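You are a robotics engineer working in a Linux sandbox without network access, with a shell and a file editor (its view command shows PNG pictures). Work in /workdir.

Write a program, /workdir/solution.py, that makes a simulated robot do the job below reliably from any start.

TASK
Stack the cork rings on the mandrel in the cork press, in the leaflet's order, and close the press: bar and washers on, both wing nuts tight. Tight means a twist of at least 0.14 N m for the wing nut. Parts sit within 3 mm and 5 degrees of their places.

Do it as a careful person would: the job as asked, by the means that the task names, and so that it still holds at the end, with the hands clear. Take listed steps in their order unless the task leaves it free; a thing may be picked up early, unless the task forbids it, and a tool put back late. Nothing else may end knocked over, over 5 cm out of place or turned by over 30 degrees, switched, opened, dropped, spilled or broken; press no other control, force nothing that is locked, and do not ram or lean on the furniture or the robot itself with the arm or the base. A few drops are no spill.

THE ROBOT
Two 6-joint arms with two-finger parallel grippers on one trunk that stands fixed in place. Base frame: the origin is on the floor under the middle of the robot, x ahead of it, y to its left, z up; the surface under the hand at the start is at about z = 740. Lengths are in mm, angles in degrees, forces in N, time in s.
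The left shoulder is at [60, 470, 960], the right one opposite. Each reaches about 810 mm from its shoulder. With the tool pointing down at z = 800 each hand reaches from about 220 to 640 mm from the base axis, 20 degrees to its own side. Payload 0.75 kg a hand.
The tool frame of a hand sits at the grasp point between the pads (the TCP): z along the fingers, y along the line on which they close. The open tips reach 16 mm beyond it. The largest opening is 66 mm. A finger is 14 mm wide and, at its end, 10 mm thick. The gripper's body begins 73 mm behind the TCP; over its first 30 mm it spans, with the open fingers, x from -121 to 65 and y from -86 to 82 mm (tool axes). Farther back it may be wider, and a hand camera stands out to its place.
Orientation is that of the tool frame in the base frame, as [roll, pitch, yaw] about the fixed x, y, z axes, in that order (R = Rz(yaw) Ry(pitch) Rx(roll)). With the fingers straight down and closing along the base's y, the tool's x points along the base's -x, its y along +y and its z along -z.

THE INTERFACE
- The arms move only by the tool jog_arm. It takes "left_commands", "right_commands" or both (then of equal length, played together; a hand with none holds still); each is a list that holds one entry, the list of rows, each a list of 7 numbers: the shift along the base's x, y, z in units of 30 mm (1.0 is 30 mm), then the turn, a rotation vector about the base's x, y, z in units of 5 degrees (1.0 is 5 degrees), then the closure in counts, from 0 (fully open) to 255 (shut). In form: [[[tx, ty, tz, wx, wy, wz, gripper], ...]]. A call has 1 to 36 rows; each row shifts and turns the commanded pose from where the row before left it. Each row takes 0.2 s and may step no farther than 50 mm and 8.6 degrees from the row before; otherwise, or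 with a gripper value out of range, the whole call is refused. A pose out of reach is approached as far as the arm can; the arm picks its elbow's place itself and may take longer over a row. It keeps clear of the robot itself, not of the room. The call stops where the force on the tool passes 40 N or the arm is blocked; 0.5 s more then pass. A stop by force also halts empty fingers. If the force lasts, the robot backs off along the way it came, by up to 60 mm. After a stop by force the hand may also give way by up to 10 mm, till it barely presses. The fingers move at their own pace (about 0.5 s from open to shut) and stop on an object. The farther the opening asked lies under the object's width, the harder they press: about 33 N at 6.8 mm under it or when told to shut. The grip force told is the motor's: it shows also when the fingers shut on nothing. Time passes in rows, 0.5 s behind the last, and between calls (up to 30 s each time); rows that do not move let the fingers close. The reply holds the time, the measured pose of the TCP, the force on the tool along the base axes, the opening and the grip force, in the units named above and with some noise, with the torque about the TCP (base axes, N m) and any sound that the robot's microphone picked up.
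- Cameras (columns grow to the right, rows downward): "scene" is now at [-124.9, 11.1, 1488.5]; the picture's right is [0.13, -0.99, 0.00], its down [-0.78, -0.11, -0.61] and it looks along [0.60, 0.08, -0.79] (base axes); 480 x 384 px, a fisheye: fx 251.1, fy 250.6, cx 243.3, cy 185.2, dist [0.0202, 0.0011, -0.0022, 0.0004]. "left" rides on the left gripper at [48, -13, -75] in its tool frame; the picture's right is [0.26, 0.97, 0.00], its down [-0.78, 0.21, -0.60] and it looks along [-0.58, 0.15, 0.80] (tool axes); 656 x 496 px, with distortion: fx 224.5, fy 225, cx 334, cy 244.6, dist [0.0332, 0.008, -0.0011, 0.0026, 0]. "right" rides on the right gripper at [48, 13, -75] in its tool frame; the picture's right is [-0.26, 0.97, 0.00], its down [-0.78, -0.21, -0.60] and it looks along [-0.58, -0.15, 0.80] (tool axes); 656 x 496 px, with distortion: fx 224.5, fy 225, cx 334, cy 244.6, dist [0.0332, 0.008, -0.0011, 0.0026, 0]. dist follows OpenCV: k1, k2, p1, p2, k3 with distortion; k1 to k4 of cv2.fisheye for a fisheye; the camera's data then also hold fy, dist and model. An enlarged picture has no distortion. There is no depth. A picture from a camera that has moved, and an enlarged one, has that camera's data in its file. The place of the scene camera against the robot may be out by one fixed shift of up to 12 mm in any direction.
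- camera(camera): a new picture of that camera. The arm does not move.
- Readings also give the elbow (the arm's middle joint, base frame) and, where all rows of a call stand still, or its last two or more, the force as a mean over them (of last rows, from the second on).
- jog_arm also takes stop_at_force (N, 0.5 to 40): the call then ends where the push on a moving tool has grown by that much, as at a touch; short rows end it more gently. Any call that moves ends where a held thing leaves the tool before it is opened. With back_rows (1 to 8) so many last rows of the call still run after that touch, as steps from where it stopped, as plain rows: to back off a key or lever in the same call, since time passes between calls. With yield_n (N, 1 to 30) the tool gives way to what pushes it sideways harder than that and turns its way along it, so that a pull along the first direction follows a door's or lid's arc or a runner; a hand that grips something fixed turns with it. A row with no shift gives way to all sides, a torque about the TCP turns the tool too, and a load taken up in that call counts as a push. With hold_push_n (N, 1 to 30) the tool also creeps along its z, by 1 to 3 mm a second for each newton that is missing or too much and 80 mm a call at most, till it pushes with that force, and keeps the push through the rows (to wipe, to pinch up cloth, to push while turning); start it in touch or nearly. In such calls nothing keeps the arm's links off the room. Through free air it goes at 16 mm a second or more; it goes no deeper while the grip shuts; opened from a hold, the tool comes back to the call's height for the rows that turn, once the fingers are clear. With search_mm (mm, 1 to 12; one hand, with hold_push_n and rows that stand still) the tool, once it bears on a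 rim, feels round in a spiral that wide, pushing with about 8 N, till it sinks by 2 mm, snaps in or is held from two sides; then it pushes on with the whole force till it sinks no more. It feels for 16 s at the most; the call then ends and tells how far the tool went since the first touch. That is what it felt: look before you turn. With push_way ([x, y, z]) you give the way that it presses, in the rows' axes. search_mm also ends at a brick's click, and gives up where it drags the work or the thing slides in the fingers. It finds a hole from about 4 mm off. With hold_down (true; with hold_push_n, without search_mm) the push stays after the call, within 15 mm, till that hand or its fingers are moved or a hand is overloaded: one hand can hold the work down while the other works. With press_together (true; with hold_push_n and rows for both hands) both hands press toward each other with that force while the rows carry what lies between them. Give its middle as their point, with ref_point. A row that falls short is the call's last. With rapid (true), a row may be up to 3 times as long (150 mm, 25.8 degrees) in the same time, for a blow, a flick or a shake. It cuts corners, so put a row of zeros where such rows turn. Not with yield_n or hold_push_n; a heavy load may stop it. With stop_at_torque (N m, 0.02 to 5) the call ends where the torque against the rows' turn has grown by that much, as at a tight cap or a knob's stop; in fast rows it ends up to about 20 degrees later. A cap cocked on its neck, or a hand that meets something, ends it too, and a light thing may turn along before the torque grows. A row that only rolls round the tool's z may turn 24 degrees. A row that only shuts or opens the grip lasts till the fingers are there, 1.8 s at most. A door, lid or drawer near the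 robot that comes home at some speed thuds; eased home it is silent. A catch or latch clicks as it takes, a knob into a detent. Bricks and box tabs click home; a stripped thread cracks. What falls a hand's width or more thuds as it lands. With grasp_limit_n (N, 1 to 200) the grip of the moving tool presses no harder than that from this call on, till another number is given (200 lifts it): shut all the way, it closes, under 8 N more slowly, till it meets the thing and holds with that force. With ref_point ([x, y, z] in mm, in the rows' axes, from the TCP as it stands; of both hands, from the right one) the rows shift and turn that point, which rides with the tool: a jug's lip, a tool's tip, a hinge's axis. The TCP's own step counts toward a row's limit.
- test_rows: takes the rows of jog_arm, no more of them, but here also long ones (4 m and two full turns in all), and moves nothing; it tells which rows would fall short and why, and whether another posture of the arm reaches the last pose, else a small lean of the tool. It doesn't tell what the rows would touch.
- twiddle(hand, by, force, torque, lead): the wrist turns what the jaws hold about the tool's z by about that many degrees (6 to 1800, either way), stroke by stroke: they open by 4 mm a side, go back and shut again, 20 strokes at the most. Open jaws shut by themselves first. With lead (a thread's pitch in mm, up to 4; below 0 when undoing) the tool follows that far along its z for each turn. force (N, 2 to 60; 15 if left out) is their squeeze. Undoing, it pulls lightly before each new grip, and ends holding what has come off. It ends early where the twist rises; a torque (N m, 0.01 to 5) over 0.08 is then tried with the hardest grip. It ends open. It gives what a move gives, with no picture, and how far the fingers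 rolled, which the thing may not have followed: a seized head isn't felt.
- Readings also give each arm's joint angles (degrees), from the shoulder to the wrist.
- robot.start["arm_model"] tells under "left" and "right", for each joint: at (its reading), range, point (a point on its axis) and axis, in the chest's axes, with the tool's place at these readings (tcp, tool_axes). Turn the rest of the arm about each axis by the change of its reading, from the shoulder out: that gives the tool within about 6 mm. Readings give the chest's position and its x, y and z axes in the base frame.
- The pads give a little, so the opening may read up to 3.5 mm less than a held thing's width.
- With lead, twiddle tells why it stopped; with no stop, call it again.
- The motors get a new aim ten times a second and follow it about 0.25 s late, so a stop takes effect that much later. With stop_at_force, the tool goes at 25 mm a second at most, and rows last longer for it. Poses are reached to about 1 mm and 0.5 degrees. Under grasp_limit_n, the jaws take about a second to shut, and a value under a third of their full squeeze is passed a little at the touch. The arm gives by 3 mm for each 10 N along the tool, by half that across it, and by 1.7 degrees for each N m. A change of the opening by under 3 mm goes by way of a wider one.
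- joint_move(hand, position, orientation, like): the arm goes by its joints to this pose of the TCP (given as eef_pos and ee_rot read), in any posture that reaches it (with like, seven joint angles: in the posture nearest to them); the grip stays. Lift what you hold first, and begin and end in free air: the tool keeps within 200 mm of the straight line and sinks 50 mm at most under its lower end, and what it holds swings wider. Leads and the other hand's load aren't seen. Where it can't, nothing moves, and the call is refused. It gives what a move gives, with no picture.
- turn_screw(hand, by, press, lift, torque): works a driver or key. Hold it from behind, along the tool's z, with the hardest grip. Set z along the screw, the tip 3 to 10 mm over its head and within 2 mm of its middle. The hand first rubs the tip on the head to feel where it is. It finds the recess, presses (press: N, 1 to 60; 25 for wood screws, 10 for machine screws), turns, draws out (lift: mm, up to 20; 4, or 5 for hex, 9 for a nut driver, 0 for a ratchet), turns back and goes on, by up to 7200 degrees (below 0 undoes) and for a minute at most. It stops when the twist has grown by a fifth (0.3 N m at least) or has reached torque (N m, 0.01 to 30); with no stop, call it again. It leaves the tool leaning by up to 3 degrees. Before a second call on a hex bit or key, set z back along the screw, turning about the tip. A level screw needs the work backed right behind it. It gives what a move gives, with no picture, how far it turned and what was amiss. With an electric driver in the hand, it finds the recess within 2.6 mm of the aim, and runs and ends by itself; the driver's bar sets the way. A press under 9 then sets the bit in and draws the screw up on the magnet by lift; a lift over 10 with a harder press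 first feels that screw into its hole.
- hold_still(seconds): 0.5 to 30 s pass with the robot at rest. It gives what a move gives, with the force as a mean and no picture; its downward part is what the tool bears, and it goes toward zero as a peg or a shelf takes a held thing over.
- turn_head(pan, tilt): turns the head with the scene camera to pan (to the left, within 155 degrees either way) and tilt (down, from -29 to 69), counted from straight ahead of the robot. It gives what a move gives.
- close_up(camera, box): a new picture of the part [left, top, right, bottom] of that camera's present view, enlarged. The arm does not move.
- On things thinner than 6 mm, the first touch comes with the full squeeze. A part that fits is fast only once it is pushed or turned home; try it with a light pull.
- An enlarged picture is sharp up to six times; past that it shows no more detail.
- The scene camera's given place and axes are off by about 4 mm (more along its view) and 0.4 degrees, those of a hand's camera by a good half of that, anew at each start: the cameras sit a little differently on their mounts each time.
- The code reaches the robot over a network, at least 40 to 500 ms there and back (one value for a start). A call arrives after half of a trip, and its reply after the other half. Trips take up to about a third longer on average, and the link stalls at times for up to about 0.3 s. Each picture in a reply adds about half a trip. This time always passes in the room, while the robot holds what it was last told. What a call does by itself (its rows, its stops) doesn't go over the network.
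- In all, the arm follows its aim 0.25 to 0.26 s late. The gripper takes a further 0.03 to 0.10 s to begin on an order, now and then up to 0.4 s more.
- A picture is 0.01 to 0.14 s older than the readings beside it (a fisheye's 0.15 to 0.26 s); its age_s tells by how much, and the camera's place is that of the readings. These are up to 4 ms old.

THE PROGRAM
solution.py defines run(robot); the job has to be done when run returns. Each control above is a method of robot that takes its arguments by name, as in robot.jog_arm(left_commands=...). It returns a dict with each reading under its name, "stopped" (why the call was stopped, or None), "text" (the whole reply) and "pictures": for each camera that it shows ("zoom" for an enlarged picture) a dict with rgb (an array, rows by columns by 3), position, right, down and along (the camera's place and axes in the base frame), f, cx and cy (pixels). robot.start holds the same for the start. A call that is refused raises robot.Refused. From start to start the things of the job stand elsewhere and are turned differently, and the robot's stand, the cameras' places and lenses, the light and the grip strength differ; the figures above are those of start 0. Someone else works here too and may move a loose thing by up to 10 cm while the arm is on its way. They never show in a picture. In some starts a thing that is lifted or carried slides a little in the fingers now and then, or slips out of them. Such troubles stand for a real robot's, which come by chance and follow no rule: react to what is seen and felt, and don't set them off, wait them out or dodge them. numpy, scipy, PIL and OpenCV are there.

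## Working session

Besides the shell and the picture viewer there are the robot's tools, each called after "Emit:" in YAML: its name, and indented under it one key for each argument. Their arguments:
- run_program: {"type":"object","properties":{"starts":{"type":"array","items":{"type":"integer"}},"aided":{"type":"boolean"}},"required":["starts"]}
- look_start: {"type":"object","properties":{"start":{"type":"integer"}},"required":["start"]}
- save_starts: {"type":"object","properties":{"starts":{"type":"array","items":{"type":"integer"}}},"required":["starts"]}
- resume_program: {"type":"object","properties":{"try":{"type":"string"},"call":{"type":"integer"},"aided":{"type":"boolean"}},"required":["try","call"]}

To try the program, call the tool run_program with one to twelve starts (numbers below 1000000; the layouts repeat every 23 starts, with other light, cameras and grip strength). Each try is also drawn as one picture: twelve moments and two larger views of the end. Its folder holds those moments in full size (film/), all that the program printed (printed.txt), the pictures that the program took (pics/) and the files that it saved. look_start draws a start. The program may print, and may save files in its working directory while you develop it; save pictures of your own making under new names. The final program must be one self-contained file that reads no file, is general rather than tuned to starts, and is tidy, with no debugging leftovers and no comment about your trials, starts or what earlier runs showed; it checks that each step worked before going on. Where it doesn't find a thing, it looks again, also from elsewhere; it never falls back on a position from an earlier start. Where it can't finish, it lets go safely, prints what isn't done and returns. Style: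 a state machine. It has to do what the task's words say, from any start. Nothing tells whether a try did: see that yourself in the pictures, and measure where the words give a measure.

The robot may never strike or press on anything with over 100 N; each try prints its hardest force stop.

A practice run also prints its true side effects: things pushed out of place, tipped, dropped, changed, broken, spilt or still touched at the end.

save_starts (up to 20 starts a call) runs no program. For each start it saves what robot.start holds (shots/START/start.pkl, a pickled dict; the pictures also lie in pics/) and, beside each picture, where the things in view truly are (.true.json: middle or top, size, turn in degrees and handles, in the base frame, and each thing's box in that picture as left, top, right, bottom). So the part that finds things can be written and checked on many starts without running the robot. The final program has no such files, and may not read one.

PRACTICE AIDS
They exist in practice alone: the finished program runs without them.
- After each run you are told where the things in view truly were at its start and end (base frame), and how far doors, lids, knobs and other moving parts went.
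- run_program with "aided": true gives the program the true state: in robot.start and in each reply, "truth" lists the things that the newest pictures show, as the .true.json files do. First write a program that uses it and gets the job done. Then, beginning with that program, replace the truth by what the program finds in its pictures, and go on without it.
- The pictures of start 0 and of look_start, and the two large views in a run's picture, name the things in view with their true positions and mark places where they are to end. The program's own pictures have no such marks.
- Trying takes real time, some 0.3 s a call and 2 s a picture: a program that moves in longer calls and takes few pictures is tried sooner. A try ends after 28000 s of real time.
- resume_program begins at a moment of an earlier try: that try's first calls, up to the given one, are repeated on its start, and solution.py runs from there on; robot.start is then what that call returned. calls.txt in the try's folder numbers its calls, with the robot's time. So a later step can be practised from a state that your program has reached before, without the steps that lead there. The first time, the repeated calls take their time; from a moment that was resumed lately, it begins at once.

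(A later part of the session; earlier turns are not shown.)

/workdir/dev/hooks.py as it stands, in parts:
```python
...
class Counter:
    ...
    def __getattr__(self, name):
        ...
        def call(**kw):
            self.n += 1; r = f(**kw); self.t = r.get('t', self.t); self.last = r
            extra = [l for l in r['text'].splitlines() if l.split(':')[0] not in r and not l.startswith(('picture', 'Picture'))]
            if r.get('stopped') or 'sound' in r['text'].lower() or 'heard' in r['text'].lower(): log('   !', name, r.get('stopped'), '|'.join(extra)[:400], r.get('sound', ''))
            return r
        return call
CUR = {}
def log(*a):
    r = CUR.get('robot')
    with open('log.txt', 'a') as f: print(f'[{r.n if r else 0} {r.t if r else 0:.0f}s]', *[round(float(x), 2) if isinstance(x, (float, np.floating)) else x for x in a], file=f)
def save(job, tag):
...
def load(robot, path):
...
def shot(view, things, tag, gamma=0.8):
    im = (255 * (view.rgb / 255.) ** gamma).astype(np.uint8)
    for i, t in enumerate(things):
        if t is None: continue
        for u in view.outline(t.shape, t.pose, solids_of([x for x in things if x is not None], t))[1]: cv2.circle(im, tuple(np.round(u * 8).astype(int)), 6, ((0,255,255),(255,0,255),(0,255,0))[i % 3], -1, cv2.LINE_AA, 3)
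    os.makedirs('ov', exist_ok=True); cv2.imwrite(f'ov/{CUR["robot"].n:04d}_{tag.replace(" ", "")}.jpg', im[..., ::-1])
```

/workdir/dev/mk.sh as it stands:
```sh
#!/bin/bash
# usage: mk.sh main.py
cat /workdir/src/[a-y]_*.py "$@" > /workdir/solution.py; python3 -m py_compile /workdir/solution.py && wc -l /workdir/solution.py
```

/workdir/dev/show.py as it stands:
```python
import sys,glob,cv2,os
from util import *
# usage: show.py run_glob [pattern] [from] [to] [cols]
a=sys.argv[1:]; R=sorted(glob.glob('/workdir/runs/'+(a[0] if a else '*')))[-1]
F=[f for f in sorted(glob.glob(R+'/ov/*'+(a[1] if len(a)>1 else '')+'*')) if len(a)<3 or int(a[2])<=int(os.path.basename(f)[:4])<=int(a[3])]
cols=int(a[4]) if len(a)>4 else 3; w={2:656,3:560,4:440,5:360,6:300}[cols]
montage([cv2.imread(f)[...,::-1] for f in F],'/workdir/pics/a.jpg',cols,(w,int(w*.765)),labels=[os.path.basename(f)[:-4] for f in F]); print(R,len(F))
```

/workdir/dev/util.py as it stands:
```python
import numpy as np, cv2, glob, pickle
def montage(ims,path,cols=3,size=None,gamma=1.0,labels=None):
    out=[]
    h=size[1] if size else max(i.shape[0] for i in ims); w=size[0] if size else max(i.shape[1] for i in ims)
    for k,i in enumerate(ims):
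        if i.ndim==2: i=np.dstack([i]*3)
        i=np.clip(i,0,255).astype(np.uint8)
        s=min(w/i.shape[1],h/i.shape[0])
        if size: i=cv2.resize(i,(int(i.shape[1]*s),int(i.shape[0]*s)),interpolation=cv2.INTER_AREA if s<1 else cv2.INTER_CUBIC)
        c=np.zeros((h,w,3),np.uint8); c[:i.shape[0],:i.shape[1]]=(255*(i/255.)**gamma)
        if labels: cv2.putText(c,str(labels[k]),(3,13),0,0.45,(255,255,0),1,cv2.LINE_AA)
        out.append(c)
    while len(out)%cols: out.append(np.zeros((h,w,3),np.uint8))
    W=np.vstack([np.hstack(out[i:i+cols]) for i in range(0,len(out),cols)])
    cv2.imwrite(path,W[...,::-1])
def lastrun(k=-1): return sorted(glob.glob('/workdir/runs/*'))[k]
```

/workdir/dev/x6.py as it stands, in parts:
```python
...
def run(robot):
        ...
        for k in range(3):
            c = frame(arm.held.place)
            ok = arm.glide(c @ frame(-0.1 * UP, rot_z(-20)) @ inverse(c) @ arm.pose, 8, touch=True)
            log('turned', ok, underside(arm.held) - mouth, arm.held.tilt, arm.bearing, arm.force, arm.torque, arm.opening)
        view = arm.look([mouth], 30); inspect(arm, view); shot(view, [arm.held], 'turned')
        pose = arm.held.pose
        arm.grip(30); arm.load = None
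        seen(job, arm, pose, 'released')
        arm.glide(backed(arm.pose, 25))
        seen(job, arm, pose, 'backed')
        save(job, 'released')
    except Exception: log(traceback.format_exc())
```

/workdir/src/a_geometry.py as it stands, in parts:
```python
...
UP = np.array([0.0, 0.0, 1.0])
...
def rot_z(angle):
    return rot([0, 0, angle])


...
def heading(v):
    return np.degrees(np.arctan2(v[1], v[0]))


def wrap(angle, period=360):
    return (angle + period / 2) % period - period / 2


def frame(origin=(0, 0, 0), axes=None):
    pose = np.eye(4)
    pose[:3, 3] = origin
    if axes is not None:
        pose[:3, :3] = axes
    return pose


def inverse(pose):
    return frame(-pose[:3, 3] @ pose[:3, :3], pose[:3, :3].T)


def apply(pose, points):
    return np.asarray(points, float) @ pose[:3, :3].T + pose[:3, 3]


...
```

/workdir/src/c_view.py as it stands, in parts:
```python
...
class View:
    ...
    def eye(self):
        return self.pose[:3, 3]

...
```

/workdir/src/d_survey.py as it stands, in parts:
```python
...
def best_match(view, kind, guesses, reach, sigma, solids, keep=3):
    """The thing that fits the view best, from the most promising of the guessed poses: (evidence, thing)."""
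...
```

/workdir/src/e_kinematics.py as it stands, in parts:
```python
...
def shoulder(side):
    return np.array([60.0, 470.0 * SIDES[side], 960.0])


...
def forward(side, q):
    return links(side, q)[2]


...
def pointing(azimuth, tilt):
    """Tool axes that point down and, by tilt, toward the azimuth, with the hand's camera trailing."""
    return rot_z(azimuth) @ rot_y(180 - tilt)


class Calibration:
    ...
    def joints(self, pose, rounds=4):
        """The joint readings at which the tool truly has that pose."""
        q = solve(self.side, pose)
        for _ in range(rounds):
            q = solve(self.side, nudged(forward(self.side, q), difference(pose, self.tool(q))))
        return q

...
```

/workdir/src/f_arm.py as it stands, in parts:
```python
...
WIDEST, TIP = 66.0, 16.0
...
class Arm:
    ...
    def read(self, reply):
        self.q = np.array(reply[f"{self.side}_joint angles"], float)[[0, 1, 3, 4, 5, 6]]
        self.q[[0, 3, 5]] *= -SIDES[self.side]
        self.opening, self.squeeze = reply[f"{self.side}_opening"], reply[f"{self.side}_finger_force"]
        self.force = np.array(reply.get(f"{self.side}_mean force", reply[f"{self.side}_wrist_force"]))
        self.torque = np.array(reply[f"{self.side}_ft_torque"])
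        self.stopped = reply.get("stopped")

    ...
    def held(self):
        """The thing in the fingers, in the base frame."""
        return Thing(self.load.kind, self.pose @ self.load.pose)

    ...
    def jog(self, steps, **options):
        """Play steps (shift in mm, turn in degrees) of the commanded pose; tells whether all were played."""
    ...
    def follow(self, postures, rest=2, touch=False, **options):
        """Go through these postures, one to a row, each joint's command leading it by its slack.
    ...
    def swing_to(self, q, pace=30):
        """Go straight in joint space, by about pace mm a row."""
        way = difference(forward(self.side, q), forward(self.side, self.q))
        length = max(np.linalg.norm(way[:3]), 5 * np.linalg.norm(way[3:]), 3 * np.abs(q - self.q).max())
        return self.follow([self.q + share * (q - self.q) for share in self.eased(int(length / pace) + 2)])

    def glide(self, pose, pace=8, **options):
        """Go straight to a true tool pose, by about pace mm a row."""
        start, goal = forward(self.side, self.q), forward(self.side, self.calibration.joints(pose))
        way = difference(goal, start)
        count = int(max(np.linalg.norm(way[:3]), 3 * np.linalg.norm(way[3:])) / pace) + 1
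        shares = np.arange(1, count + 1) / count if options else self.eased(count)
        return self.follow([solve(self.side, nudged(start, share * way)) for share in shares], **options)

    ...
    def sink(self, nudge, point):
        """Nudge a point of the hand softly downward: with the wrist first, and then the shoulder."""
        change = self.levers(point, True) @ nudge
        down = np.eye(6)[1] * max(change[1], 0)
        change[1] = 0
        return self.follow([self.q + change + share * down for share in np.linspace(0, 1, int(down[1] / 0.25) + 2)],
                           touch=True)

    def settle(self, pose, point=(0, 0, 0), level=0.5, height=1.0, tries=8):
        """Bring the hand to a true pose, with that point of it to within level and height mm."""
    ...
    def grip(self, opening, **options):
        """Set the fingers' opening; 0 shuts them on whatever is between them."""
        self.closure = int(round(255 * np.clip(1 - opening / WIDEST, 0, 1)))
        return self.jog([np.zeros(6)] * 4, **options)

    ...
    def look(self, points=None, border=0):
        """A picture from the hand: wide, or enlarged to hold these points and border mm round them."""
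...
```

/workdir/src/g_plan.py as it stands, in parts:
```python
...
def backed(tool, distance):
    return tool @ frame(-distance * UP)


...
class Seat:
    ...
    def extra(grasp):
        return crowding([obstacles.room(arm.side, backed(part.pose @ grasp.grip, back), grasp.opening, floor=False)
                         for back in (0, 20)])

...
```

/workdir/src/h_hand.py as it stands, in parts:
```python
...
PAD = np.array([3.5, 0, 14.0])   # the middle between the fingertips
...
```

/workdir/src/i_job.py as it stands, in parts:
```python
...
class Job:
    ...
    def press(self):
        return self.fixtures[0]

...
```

View /workdir/pics/a.jpg

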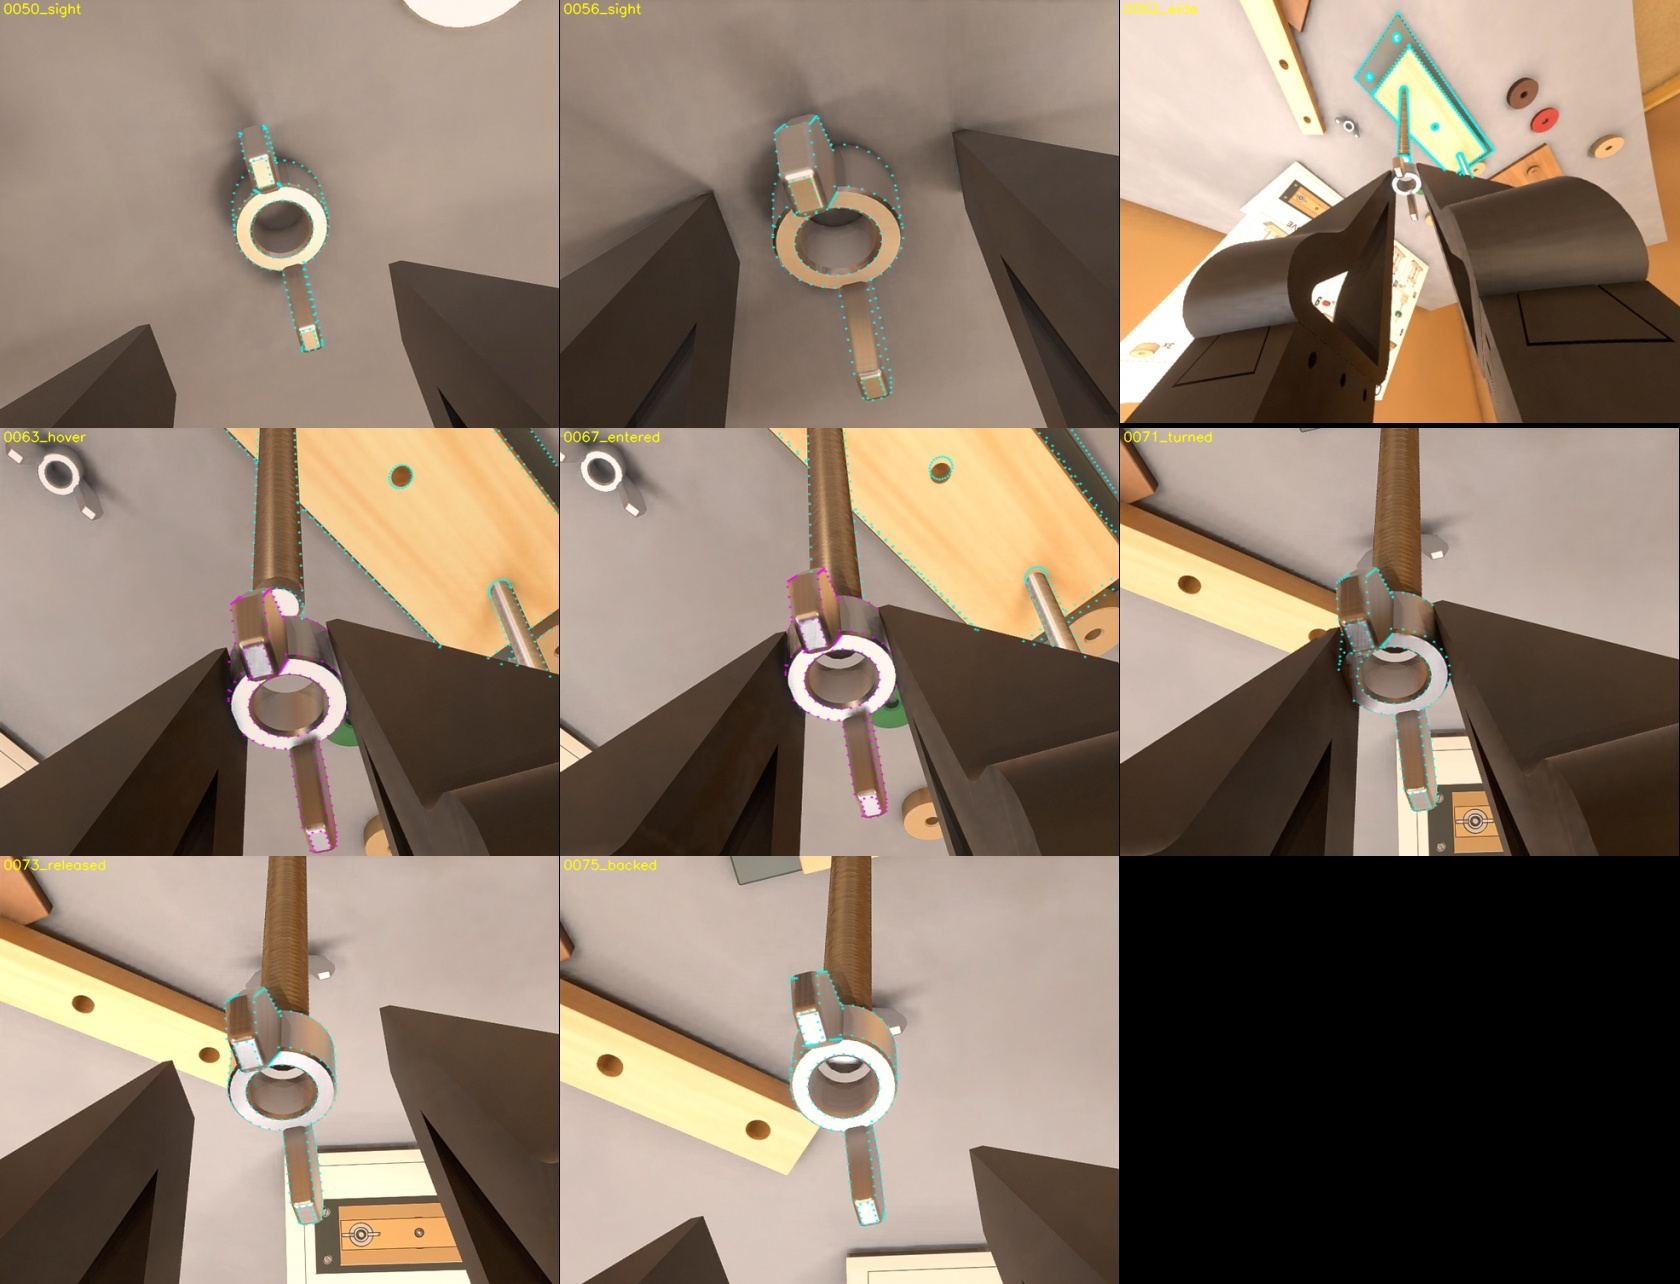

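```bash
cd /workdir; cat > dev/x7.py <<'EOF'
def seen(job, arm, pose, tag):
    view = arm.look([pose[:3, 3]], 30)
    g = [pose @ frame(axes=rot_z(a)) for a in range(0, 180, 15)]
    found = best_match(view, 'nut', g, 5, [2, 2, 2, 3, 3, 8], ())[1]
    log(tag, 'nut', found.score, found.place - job.press.place, 'tilt', found.tilt, 'yaw', heading(found.pose[:3, 0]))
    shot(view, [found], tag); return found
def stance(arm, nut, tilt, across, q6):
    az = heading(nut.place - shoulder(arm.side))
    axes = pointing(az, tilt)
    y = nut.pose[:3, 0 if across else 1]
    best = None
    for s in (1, -1):
        l = axes.T @ (s * y); pose = frame(nut.place + 5 * UP, axes @ rot_z(heading(l) - 90)) @ frame(-TIP * UP)
        q = arm.calibration.joints(pose)
        if best is None or abs(q[5] - q6) < abs(best[1][5] - q6): best = pose, q
    log('stance', best[1]); return best[0]
def run(robot):
    job = load(robot, '022_start1/ck/0075*'); robot = job.robot; arm = job.arms['right']
    try:
        nut = seen(job, arm, job.press.pose @ frame([0, -58, 190.5]), 'start')
        arm.grip(52)
        pose = stance(arm, nut, 8, True, 0)
        arm.swing_to(arm.calibration.joints(backed(pose, 25)))
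        log('settle', arm.settle(pose, [0, 0, TIP]))
        nut = seen(job, arm, nut.pose, 'ready')
        for by in (90, 360, 720):
            q = arm.q
            r = robot.twiddle(hand='right', by=by, force=15, torque=0.2, lead=1.25); arm.read(r); arm.slack = np.zeros(6)
            log(r['text'][:200] if by > 90 else r['text']); log([l for l in r['text'].splitlines() if l.split(':')[0] not in r]); log('dq', arm.q - q, arm.pose[:3, 3] - job.press.place, arm.opening)
            nut = seen(job, arm, nut.pose, 'twiddled')
        save(job, 'twiddled')
    except Exception: log(traceback.format_exc())
EOF
dev/mk.sh dev/hooks.py dev/x7.py
```

```text
1790 /workdir/solution.py
```

Emit:
resume_program:
  try: "022_start1"
  call: 75

```text
start 1: the program ran to its end; ended at 249 s after 18 calls; force stops 0; side effects: press nut is still touched; picture: runs/023_start1/film.png
truly, at the start (base frame, mm): burl cork ring middle [591.0, 445.0, 746.0], turned -141.0 degrees; burl cork ring middle [327.0, 75.0, 746.0], turned 105.0 degrees; trim cork ring middle [318.0, 133.0, 743.0], turned -108.0 degrees; plain cork ring middle [270.0, 236.0, 746.0], turned -123.0 degrees; plain cork ring middle [461.0, 520.0, 746.0], turned 109.0 degrees; plain cork ring middle [340.0, 275.0, 757.0], turned -125.0 degrees; trim cork ring middle [514.0, 100.0, 743.0], turned 40.0 degrees; plain cork ring middle [424.0, 126.0, 750.0], turned -13.0 degrees; plain cork ring middle [552.0, 176.0, 746.0], turned 104.0 degrees; plain cork ring middle [319.0, 469.0, 746.0], turned -150.0 degrees; trim cork ring middle [569.0, 304.0, 743.0], turned -55.0 degrees; burl cork ring middle [474.0, 390.0, 758.0], turned 86.0 degrees; steel mandrel middle [460.0, -324.0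, 836.0], turned 97.0 degrees; press bar middle [504.0, -145.0, 752.0], turned 47.0 degrees; wide washer middle [385.0, -373.0, 746.0], turned -90.0 degrees; wide washer middle [333.0, -96.0, 741.0], turned 90.0 degrees
truly, at the end (base frame, mm): burl cork ring middle [591.0, 445.0, 746.0], turned -141.0 degrees; burl cork ring middle [327.0, 75.0, 746.0], turned 105.0 degrees; trim cork ring middle [318.0, 133.0, 743.0], turned -108.0 degrees; plain cork ring middle [270.0, 236.0, 746.0], turned -123.0 degrees; plain cork ring middle [461.0, 520.0, 746.0], turned 109.0 degrees; plain cork ring middle [340.0, 275.0, 757.0], turned -125.0 degrees; plain cork ring middle [424.0, 126.0, 750.0], turned -13.0 degrees; plain cork ring middle [552.0, 176.0, 746.0], turned 104.0 degrees; plain cork ring middle [319.0, 469.0, 746.0], turned -150.0 degrees; trim cork ring middle [569.0, 304.0, 743.0], turned -55.0 degrees; burl cork ring middle [474.0, 390.0, 758.0], turned 86.0 degrees; steel mandrel middle [460.0, -324.0, 836.0], turned 97.0 degrees; press bar middle [504.0, -145.0, 752.0], turned 47.0 degrees; wide washer middle [333.0, -96.0, 741.0], turned 90.0 degrees; wing nut middle [425.0, -38.0, 934.0], turned 28.0 degrees; wing nut middle [514.0, -59.0, 749.0], turned -87.0 degrees
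```

```bash
cd /workdir; cat $(ls -d runs/* | tail -1)/log.txt | cut -c1-420; cd dev; python3 show.py '*' '' 0 999 3
```

```text
[76 0s] start nut 0.67 [ -0.83 -58.67 189.4 ] tilt 0.79 yaw 1.63
[77 176s] stance [ 49.82  38.17  54.07   0.99  78.66 -40.58]
[86 192s] settle True
[87 192s] ready nut 0.72 [ -0.87 -58.46 190.43] tilt 0.66 yaw 2.07
[88 201s] t: 200.7
left_eef_pos: [225.0, 438.3, 1089.3]
left_ee_rot: [-176.4, -1.0, -176.8]
left_wrist_force: [1.3, -0.3, -0.7]
left_mean force: [0.21, -0.57, 0.2]
left_ft_torque: [0.01, 0.01, -0.01]
left_opening: 66.3
left_finger_force: 0.1
left_joint angles: [6.2, -35.7, 0.0, 116.1, 3.8, 100.1, 10.1]
left_elbow: [-67.3, 485.0, 1239.8]
right_eef_pos: [421.6, -35.8, 950.1]
right_ee_rot: [172.0, 5.5, -179.9]
right_wrist_force: [-0.9, 0.1, -2.9]
right_mean force: [0.66, 1.09, -2.34]
right_ft_torque: [0.1, -0.12, 0.01]
right_opening: 56.5
right_finger_force: 0.1
right_joint angles: [49.8, 38.1, 0.0, 54.3, 1.1, 78.1, 49.0]
right_elbow: [208.6, -293.5, 1159.2]
chest position: [0.3, 0.4, 961.1]
chest axes: [[1.0, 0.0, 0.0], [0.0, 1.0, 0.0], [0.0, 0.0, 1.0]]
head pan, tilt: [0.0, 48.0]
fingers rolled: 90.0
strokes: 2
[88 201s] []
[88 201s] dq [ 0.  -0.1  0.   0.  -0.3 89.8] [ -1.52 -59.62 209.95] 56.5
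[89 201s] twiddled nut 0.65 [ -0.7  -58.43 189.13] tilt 0.66 yaw 94.5
[90 225s]    ! twiddle the grip shut on nothing  
[90 225s] t: 225.0
left_eef_pos: [224.9, 438.3, 1089.3]
left_ee_rot: [-176.4, -1.0, -176.8]
left_wrist_force: [0.5, 0.9, 1.0]
left_mean force: [0.26, -0.02, 0.15]
left_ft_torque: [0.04, -0.02, 0.01]
left_openin
[90 225s] []
[90 225s] dq [ -0.1  -0.3   2.4   0.3  -2.5 123.6] [ -1.76 -59.73 200.57] 14.2
[91 225s] twiddled nut 0.57 [ -0.17 -57.69 189.89] tilt 4.14 yaw 170.92
[92 249s]    ! twiddle the arm has no room for the strokes  
[92 249s] t: 248.7
left_eef_pos: [224.9, 438.3, 1089.4]
left_ee_rot: [-176.4, -1.0, -176.8]
left_wrist_force: [0.6, -0.2, 0.5]
left_ft_torque: [-0.01, -0.05, 0.02]
left_opening: 66.3
left_finger_force: 0.0
left
[92 249s] []
[92 249s] dq [-0.5  0.   0.2  1.3 -0.2  2.5] [ -1.43 -60.07 199.59] 14.1
[93 249s] twiddled nut 0.58 [ -0.25 -58.1  190.08] tilt 4.12 yaw -39.93
[93 249s] == checkpoint twiddled
/workdir/runs/023_start1 5
```

View /workdir/pics/a.jpg

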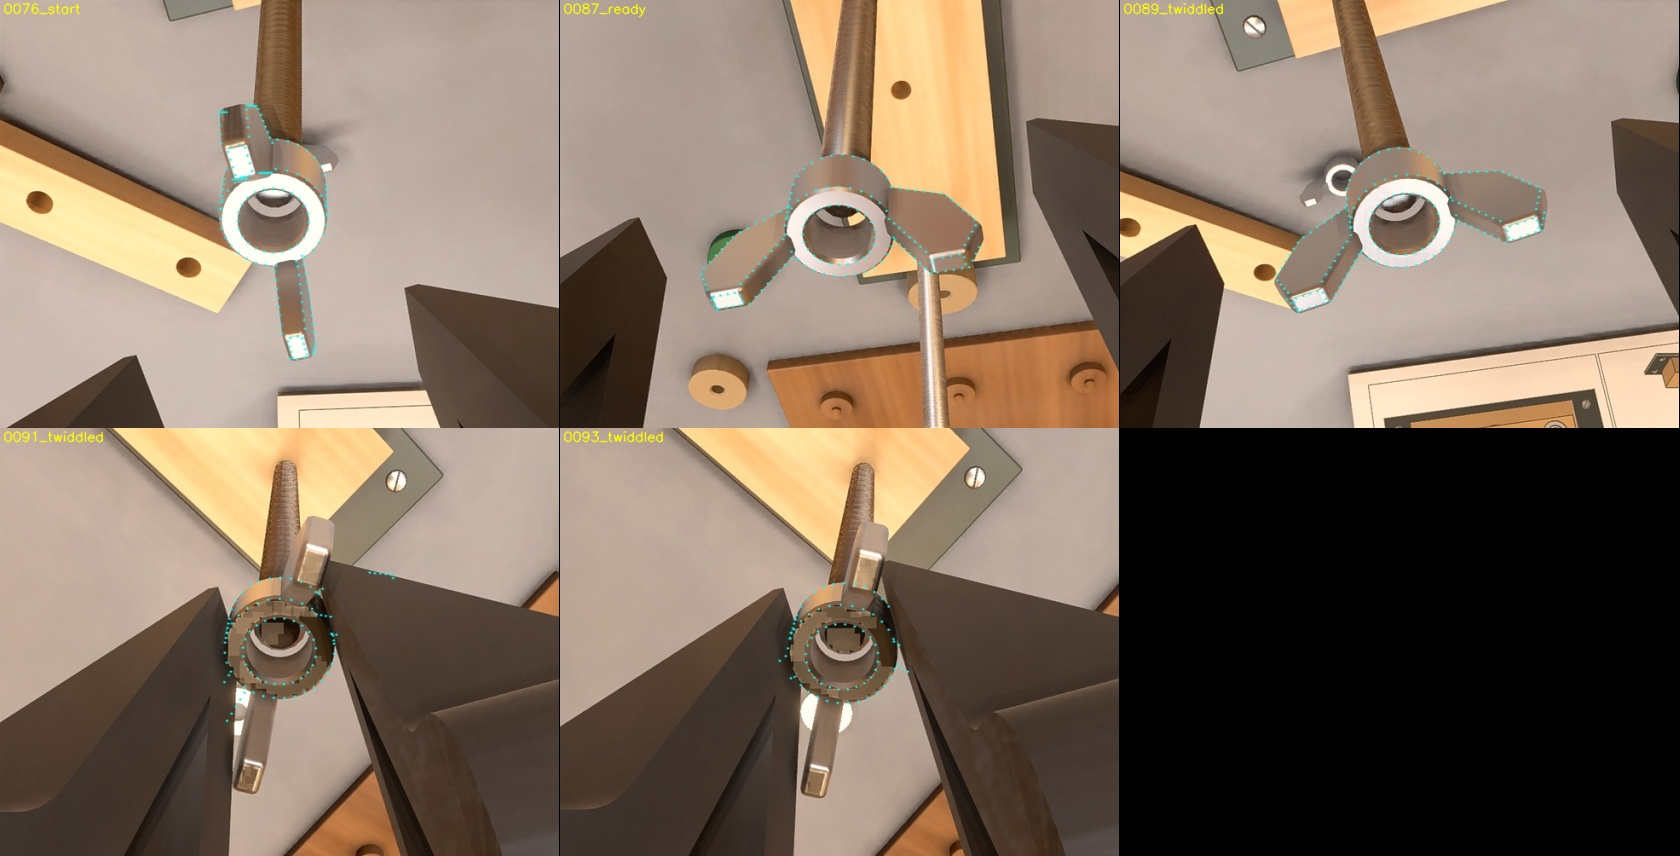

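```bash
cd /workdir; cat > dev/x7.py <<'EOF'
def seen(job, arm, pose, tag):
    view = arm.look([pose[:3, 3]], 30)
    g = [pose @ frame(axes=rot_z(a)) for a in range(0, 180, 15)]
    found = best_match(view, 'nut', g, 5, [2, 2, 2, 3, 3, 8], ())[1]
    log(tag, 'nut', found.score, found.place - job.press.place, 'tilt', found.tilt, 'yaw', wrap(heading(found.pose[:3, 0]), 180))
    shot(view, [found], tag); return found
def roll(arm, angle, pace=23, **o):
    n = int(abs(angle) / pace) + 1
    axis = forward(arm.side, arm.q + arm.slack)[:3, 2]
    return arm.jog([np.r_[0, 0, 0, axis * angle / n]] * n, **o)
def run(robot):
    job = load(robot, '022_start1/ck/0067*'); robot = job.robot; arm = job.arms['right']
    try:
        home = arm.pose
        for k in range(5):
            arm.follow([arm.q - np.eye(6)[1] * s for s in (0.4, 0.8)], touch=False)
            rise = arm.pose[2, 3] - home[2, 3]
            log('pull', k, rise, arm.bearing)
            if rise < 3: break
            arm.glide(home); arm.sink(np.r_[-4 * UP, 0, 0, 0], PAD); log('down', arm.pose[:3, 3] - home[:3, 3], arm.bearing)
            c = frame(arm.held.place); home = c @ frame(axes=rot_z(-12)) @ inverse(c) @ home
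            arm.glide(home, touch=True); log('turned', arm.pose[:3, 3] - home[:3, 3], arm.bearing)
        pose = arm.held.pose
        arm.grip(48); arm.load = None
        nut = seen(job, arm, pose, 'released')
        for tilt, strokes in ((8, 4), (22, 6)):
            axes = pointing(heading(nut.place - shoulder(arm.side)), tilt)
            a = wrap(heading(axes.T @ nut.pose[:3, 0]) + 75, 180) - 75
            pose = frame(nut.place + 2.5 * UP, axes @ rot_z(a)) @ frame(-TIP * UP)
            log('stance', arm.calibration.joints(pose))
            arm.glide(backed(arm.pose, 20)); arm.swing_to(arm.calibration.joints(backed(pose, 20)))
            log('settle', arm.settle(pose, [0, 0, TIP], 0.8, 1.2))
            for k in range(strokes):
                arm.grip(20)
                ok = roll(arm, 115 - arm.q[5], stop_at_torque=0.15)
                log('stroke', ok, arm.q, 'tip', apply(arm.pose, [0, 0, TIP]) - nut.place, 'F', arm.force, 'Tz', arm.torque @ arm.pose[:3, 2], arm.opening)
                if k == 1: seen(job, arm, nut.pose, 'fork')
                arm.grip(46)
                ok = roll(arm, -85 - arm.q[5], stop_at_torque=0.15)
                log('back', ok, arm.q, 'tip', apply(arm.pose, [0, 0, TIP]) - nut.place, 'F', arm.force, 'Tz', arm.torque @ arm.pose[:3, 2])
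                nut = seen(job, arm, nut.pose, 'stroke')
        save(job, 'turned')
    except Exception: log(traceback.format_exc())
EOF
dev/mk.sh dev/hooks.py dev/x7.py
```

```text
1801 /workdir/solution.py
```

Emit:
resume_program:
  try: "022_start1"
  call: 67

```text
start 1: the program ran to its end; ended at 291 s after 75 calls; force stops 0; side effects: none; picture: runs/024_start1/film.png
truly, at the start (base frame, mm): burl cork ring middle [591.0, 445.0, 746.0], turned -141.0 degrees; burl cork ring middle [327.0, 75.0, 746.0], turned 105.0 degrees; trim cork ring middle [318.0, 133.0, 743.0], turned -108.0 degrees; plain cork ring middle [270.0, 236.0, 746.0], turned -123.0 degrees; plain cork ring middle [461.0, 520.0, 746.0], turned 109.0 degrees; plain cork ring middle [340.0, 275.0, 757.0], turned -125.0 degrees; trim cork ring middle [514.0, 100.0, 743.0], turned 40.0 degrees; plain cork ring middle [424.0, 126.0, 750.0], turned -13.0 degrees; plain cork ring middle [552.0, 176.0, 746.0], turned 104.0 degrees; plain cork ring middle [319.0, 469.0, 746.0], turned -150.0 degrees; trim cork ring middle [569.0, 304.0, 743.0], turned -55.0 degrees; burl cork ring middle [474.0, 390.0, 758.0], turned 86.0 degrees; steel mandrel middle [460.0, -324.0, 836.0], turned 97.0 degrees; press bar middle [504.0, -145.0, 752.0], turned 47.0 degrees; wide washer middle [385.0, -373.0, 746.0], turned -90.0 degrees; wide washer middle [333.0, -96.0, 741.0], turned 90.0 degrees
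truly, at the end (base frame, mm): burl cork ring middle [591.0, 445.0, 746.0], turned -141.0 degrees; burl cork ring middle [327.0, 75.0, 746.0], turned 105.0 degrees; trim cork ring middle [318.0, 133.0, 743.0], turned -108.0 degrees; plain cork ring middle [270.0, 236.0, 746.0], turned -123.0 degrees; plain cork ring middle [461.0, 520.0, 746.0], turned 109.0 degrees; plain cork ring middle [340.0, 275.0, 757.0], turned -125.0 degrees; trim cork ring middle [514.0, 100.0, 743.0], turned 40.0 degrees; plain cork ring middle [424.0, 126.0, 750.0], turned -13.0 degrees; plain cork ring middle [552.0, 176.0, 746.0], turned 104.0 degrees; plain cork ring middle [319.0, 469.0, 746.0], turned -150.0 degrees; trim cork ring middle [569.0, 304.0, 743.0], turned -55.0 degrees; burl cork ring middle [474.0, 390.0, 758.0], turned 86.0 degrees; steel mandrel middle [460.0, -324.0, 836.0], turned 97.0 degrees; press bar middle [504.0, -145.0, 752.0], turned 47.0 degrees; wide washer middle [333.0, -96.0, 741.0], turned 90.0 degrees; wing nut middle [425.0, -38.0, 932.0], turned -159.0 degrees
```

```bash
cd /workdir; cat $(ls -d runs/* | tail -1)/log.txt | cut -c1-220; cd dev; python3 show.py '*' '' 0 999 5
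```

```text
[68 160s] pull 0 5.81 -6.75
[70 164s] down [ 1.76 -0.01  4.1 ] 0.69
[71 166s] turned [-0.97 -1.08 -0.31] -2.64
[72 167s] pull 1 7.35 -1.99
[74 171s] down [-1.53  1.95  0.36] 3.15
[75 173s] turned [-0.24 -0.44 -1.38] -0.53
[76 174s] pull 2 -1.42 -9.43
[78 176s] released nut 0.75 [ -0.9  -58.26 190.72] tilt 0.16 yaw 36.64
[78 176s] stance [49.85 38.27 54.11  1.03 78.54 14.36]
[85 188s] settle True
[87 192s] stroke True [ 50.8  39.2  48.4  -2.1  84.4 116.2] tip [ 1.56 -2.42 23.8 ] F [-6.2 -7.2 -1.6] Tz -0.03 19.8
[89 196s] back True [ 50.6  40.5  45.9  -1.8  87.  -84.2] tip [ 1.19 -3.79 23.99] F [-10.6 -12.2  -3.5] Tz -0.01
[90 196s] stroke nut 0.49 [  0.17 -59.09 191.15] tilt 0.46 yaw -84.44
[92 201s] stroke True [ 50.8  42.9  41.6  -1.6  90.3 114.1] tip [-0.73 -0.14 22.88] F [2.5 4.5 3.2] Tz 0.01 20.0
[93 201s] fork nut 0.64 [  0.23 -58.24 190.95] tilt 0.81 yaw 16.04
[95 206s] back True [ 50.6  44.5  39.   -1.7  92.9 -84.2] tip [-0.26 -2.77 20.71] F [-7.1 -8.3 -3.2] Tz 0.02
[96 206s] stroke nut 0.47 [  0.07 -58.32 191.6 ] tilt 0.26 yaw -85.49
[98 211s] stroke True [ 50.8  46.3  35.2  -1.7  96.  113.9] tip [-1.66 -2.64 22.57] F [2.6 3.7 3.5] Tz -0.02 20.2
[100 216s] back True [ 50.6  48.5  31.1  -1.5  99.1 -84.1] tip [-1.09 -3.29 22.21] F [-3.7 -3.7  0. ] Tz -0.01
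[101 216s] stroke nut 0.49 [ -0.04 -58.58 191.71] tilt 0.2 yaw -86.06
[103 221s] stroke True [ 50.6  51.3  25.7  -1.1 102.9 114.1] tip [-2.11 -2.29 22.39] F [-1.5 -1.   0.7] Tz 0.02 20.4
[105 225s] back True [ 50.1  56.2  16.3   0.3 109.3 -10.6] tip [-4.08 -3.8  21.4 ] F [1.4 2.6 1.8] Tz 0.01
[106 225s] stroke nut 0.68 [  1.39 -56.76 193.51] tilt 0.44 yaw 15.15
[106 225s] stance [  49.86   27.29   75.06    0.73   54.48 -141.99]
[111 238s] settle True
[113 244s] stroke True [ 49.   29.2  72.3   3.6  57.6 113. ] tip [ 0.07  0.97 -2.55] F [3.2 4.  3.2] Tz -0.01 20.7
[115 248s] back True [ 48.8  31.8  66.2   2.9  65.7 -83.8] tip [ 0.72 -3.76  0.97] F [-7.5 -9.9 -2.7] Tz 0.06
[116 248s] stroke nut 0.49 [ -0.64 -58.87 190.1 ] tilt 1.19 yaw -46.37
[118 253s] stroke True [ 48.8  35.3  59.2   4.   73.3 113.5] tip [-0.18  1.1   6.19] F [0.9 1.8 2.9] Tz -0.04 20.1
[119 253s] fork nut 0.53 [  0.04 -58.3  190.22] tilt 0.74 yaw -1.04
[121 258s] back True [ 48.5  38.8  52.8   3.2  80.4 -84. ] tip [ 2.27 -4.28  4.81] F [-4.8 -5.9 -0.1] Tz -0.0
[122 258s] stroke nut 0.67 [  0.44 -59.11 189.49] tilt 0.54 yaw -20.05
[124 263s] stroke True [ 48.8  43.2  44.4   4.6  88.  114.1] tip [-4.49  1.64  6.95] F [2.8 7.2 4.6] Tz -0.04 20.3
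[126 268s] back True [ 48.2  49.5  33.    4.2  97.6 -84. ] tip [ 0.1  -4.11  4.79] F [1.5 1.8 2.4] Tz 0.02
[127 268s] stroke nut 0.69 [  0.2  -58.61 189.52] tilt 0.82 yaw -17.05
[129 272s] stroke True [ 48.8  60.   12.6   4.  111.2  63.3] tip [-4.64 -3.94  4.92] F [-1.4  0.5  5.3] Tz -0.06 20.2
[131 276s] back True [ 47.8  59.2  14.4   6.3 111.3  29.1] tip [-5.98 -7.92  4.81] F [-4.1 -3.5  0.1] Tz 0.04
[132 276s] stroke nut 0.52 [  1.11 -56.63 189.55] tilt 0.13 yaw 42.79
[134 279s] stroke True [ 48.3  60.9  11.7   5.3 112.9  67.4] tip [-8.36 -9.9   1.24] F [0.2 0.  4.9] Tz -0.1 20.3
[136 283s] back True [ 47.5  59.4  14.7   7.4 112.4  24.9] tip [-10.72 -13.01   2.34] F [-4.6 -4.5 -0.6] Tz 0.03
[137 283s] stroke nut 0.52 [  1.15 -57.09 188.19] tilt 0.33 yaw 41.73
[139 287s] stroke True [ 48.6  58.6  16.5   6.5 112.1  72.7] tip [-18.21  -9.85   2.82] F [-4.3  1.   3. ] Tz -0.12 20.2
[141 290s] back True [ 47.3  58.9  15.8   8.  112.9   9.9] tip [-13.6  -15.5    3.99] F [-5.2 -5.2 -1.8] Tz -0.0
[142 290s] stroke nut 0.45 [  1.6  -56.56 189.76] tilt 0.66 yaw 11.56
[142 290s] == checkpoint turned
/workdir/runs/024_start1 13
```

View /workdir/pics/a.jpg

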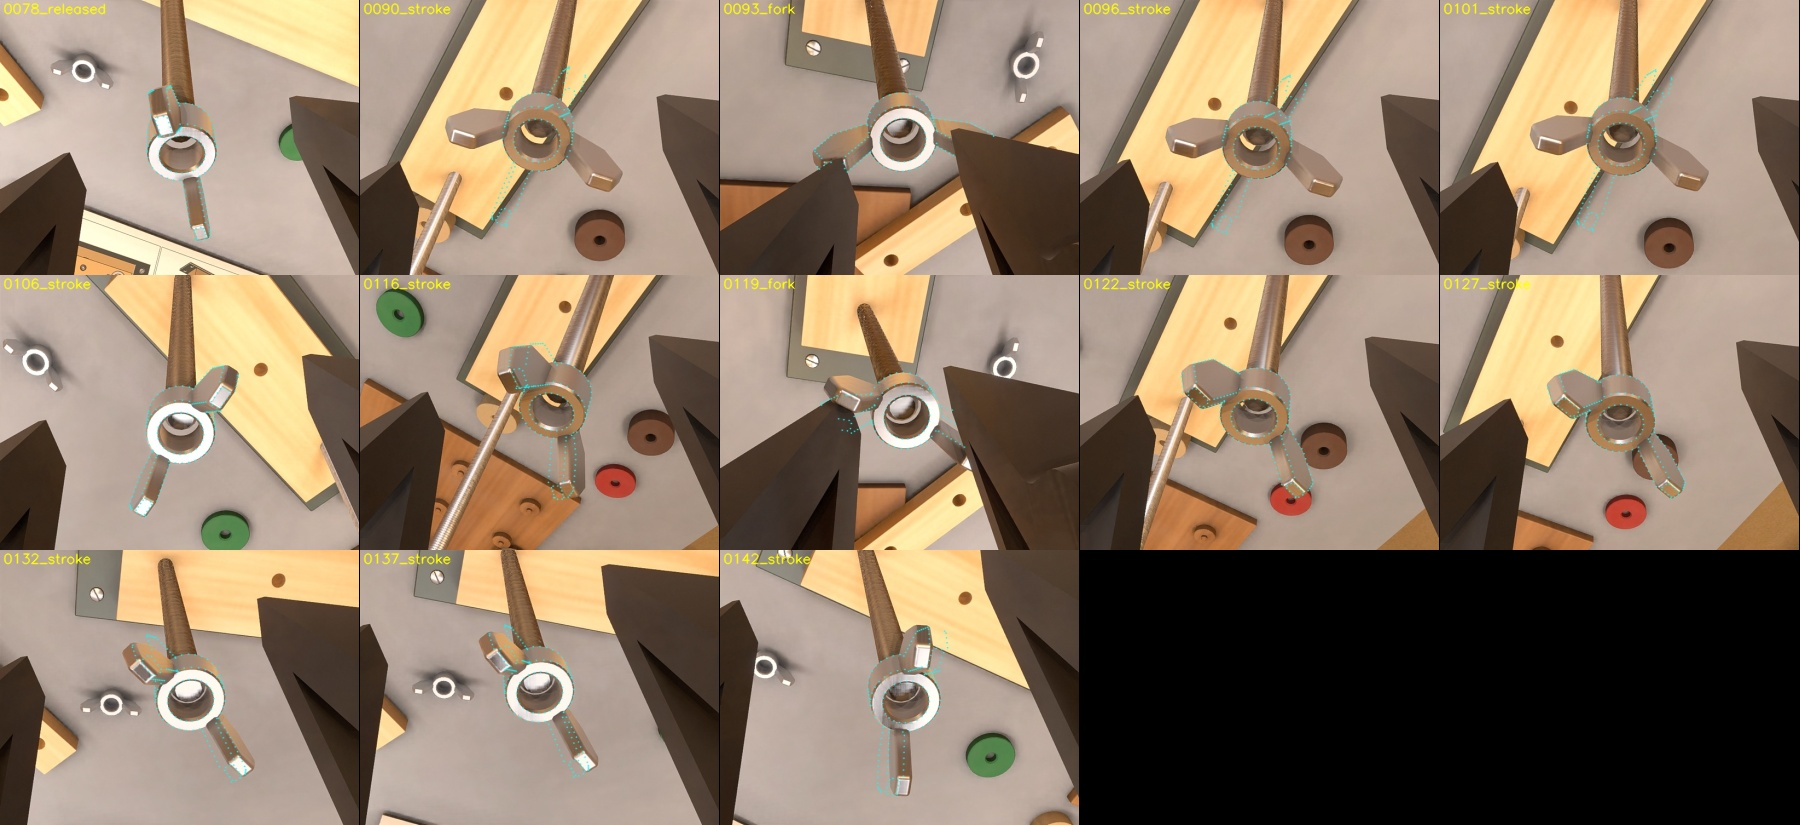

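```bash
cd /workdir; sed -n 76,92p runs/024_start1/calls.txt | cut -c1-150; ls runs/024_start1; python3 - <<'EOF'
p='dev/hooks.py'; s=open(p).read()
a=s.index("            extra = "); b=s.index("            return r")
s=s[:a]+'''            extra = {k: v for k, v in r.items() if k not in ('t', 'text', 'pictures', 'truth') and not k.startswith(('left_', 'right_', 'chest', 'head')) and v is not None}
            extra.update({l: '' for l in r['text'].splitlines() if l.split(':')[0] not in r and not l.startswith(('picture', 'Picture'))} if not r.get('pictures') else {})
            if extra: log('   !', name, str(extra)[:300])
            if CUR.get('trace') and name == 'jog_arm':
                s = CUR['trace']; rows = np.array(kw[s + '_commands'][0]) if s + '_commands' in kw else np.zeros((1, 7))
                log('      >', len(rows), rows.sum(0)[:6] * [30, 30, 30, 5, 5, 5], '->', np.array(r[s + '_eef_pos']), np.array(r[s + '_joint angles'])[[0, 1, 3, 4, 5, 6]])
'''+s[b:]
open(p,'w').write(s)
p='dev/x7.py'; s=open(p).read()
s=s.replace("        pose = arm.held.pose\n","        pose = arm.held.pose; CUR['trace'] = 'right'\n").replace("((8, 4), (22, 6))","((8, 1),)")
s=s.replace("        save(job, 'turned')","""        arm.glide(backed(arm.pose, 25))
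        for o in ({}, dict(stop_at_torque=0.15)):
            for pace in (8, 23):
                log(o, pace, arm.slack)
                axis = forward(arm.side, arm.q)[:3, 2]; n = int(180 / pace) + 1
                for sgn in (1, -1): arm.jog([np.r_[0, 0, 0, axis * sgn * 180 / n]] * n, **o)
        for k in range(2): arm.jog([np.zeros(6)] * 2, stop_at_torque=0.15)""")
open(p,'w').write(s)
EOF
dev/mk.sh dev/hooks.py dev/x7.py
```

```text
76 174.3 s jog_arm
77 176.1 s jog_arm
78 176.4 s close_up
79 178.7 s jog_arm
80 180.3 s jog_arm
81 182.5 s jog_arm
82 183.9 s jog_arm
83 185.3 s jog_arm
84 186.7 s jog_arm
85 188.1 s jog_arm
86 189.8 s jog_arm
87 191.8 s jog_arm
88 193.6 s jog_arm
89 196.1 s jog_arm
90 196.4 s close_up
91 198.6 s jog_arm
92 201.1 s jog_arm
calls.txt
ck
film
film.png
log.txt
ov
pics
printed.txt
solution.py
1811 /workdir/solution.py
```

Emit:
resume_program:
  try: "022_start1"
  call: 67

```text
start 1: the program ran to its end; ended at 234 s after 35 calls; force stops 0; side effects: none; picture: runs/025_start1/film.png
truly, at the start (base frame, mm): burl cork ring middle [591.0, 445.0, 746.0], turned -141.0 degrees; burl cork ring middle [327.0, 75.0, 746.0], turned 105.0 degrees; trim cork ring middle [318.0, 133.0, 743.0], turned -108.0 degrees; plain cork ring middle [270.0, 236.0, 746.0], turned -123.0 degrees; plain cork ring middle [461.0, 520.0, 746.0], turned 109.0 degrees; plain cork ring middle [340.0, 275.0, 757.0], turned -125.0 degrees; trim cork ring middle [514.0, 100.0, 743.0], turned 40.0 degrees; plain cork ring middle [424.0, 126.0, 750.0], turned -13.0 degrees; plain cork ring middle [552.0, 176.0, 746.0], turned 104.0 degrees; plain cork ring middle [319.0, 469.0, 746.0], turned -150.0 degrees; trim cork ring middle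 [569.0, 304.0, 743.0], turned -55.0 degrees; burl cork ring middle [474.0, 390.0, 758.0], turned 86.0 degrees; steel mandrel middle [460.0, -324.0, 836.0], turned 97.0 degrees; press bar middle [504.0, -145.0, 752.0], turned 47.0 degrees; wide washer middle [385.0, -373.0, 746.0], turned -90.0 degrees; wide washer middle [333.0, -96.0, 741.0], turned 90.0 degrees
truly, at the end (base frame, mm): burl cork ring middle [591.0, 445.0, 746.0], turned -141.0 degrees; burl cork ring middle [327.0, 75.0, 746.0], turned 105.0 degrees; trim cork ring middle [318.0, 133.0, 743.0], turned -108.0 degrees; plain cork ring middle [270.0, 236.0, 746.0], turned -123.0 degrees; plain cork ring middle [461.0, 520.0, 746.0], turned 109.0 degrees; plain cork ring middle [340.0, 275.0, 757.0], turned -125.0 degrees; trim cork ring middle [514.0, 100.0, 743.0], turned 40.0 degrees; plain cork ring middle [424.0, 126.0, 750.0], turned -13.0 degrees; plain cork ring middle [552.0, 176.0, 746.0], turned 104.0 degrees; plain cork ring middle [319.0, 469.0, 746.0], turned -150.0 degrees; trim cork ring middle [569.0, 304.0, 743.0], turned -55.0 degrees; burl cork ring middle [474.0, 390.0, 758.0], turned 86.0 degrees; steel mandrel middle [460.0, -324.0, 836.0], turned 97.0 degrees; press bar middle [504.0, -145.0, 752.0], turned 47.0 degrees; wide washer middle [333.0, -96.0, 741.0], turned 90.0 degrees; wing nut middle [425.0, -38.0, 935.0], turned -163.0 degrees
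```

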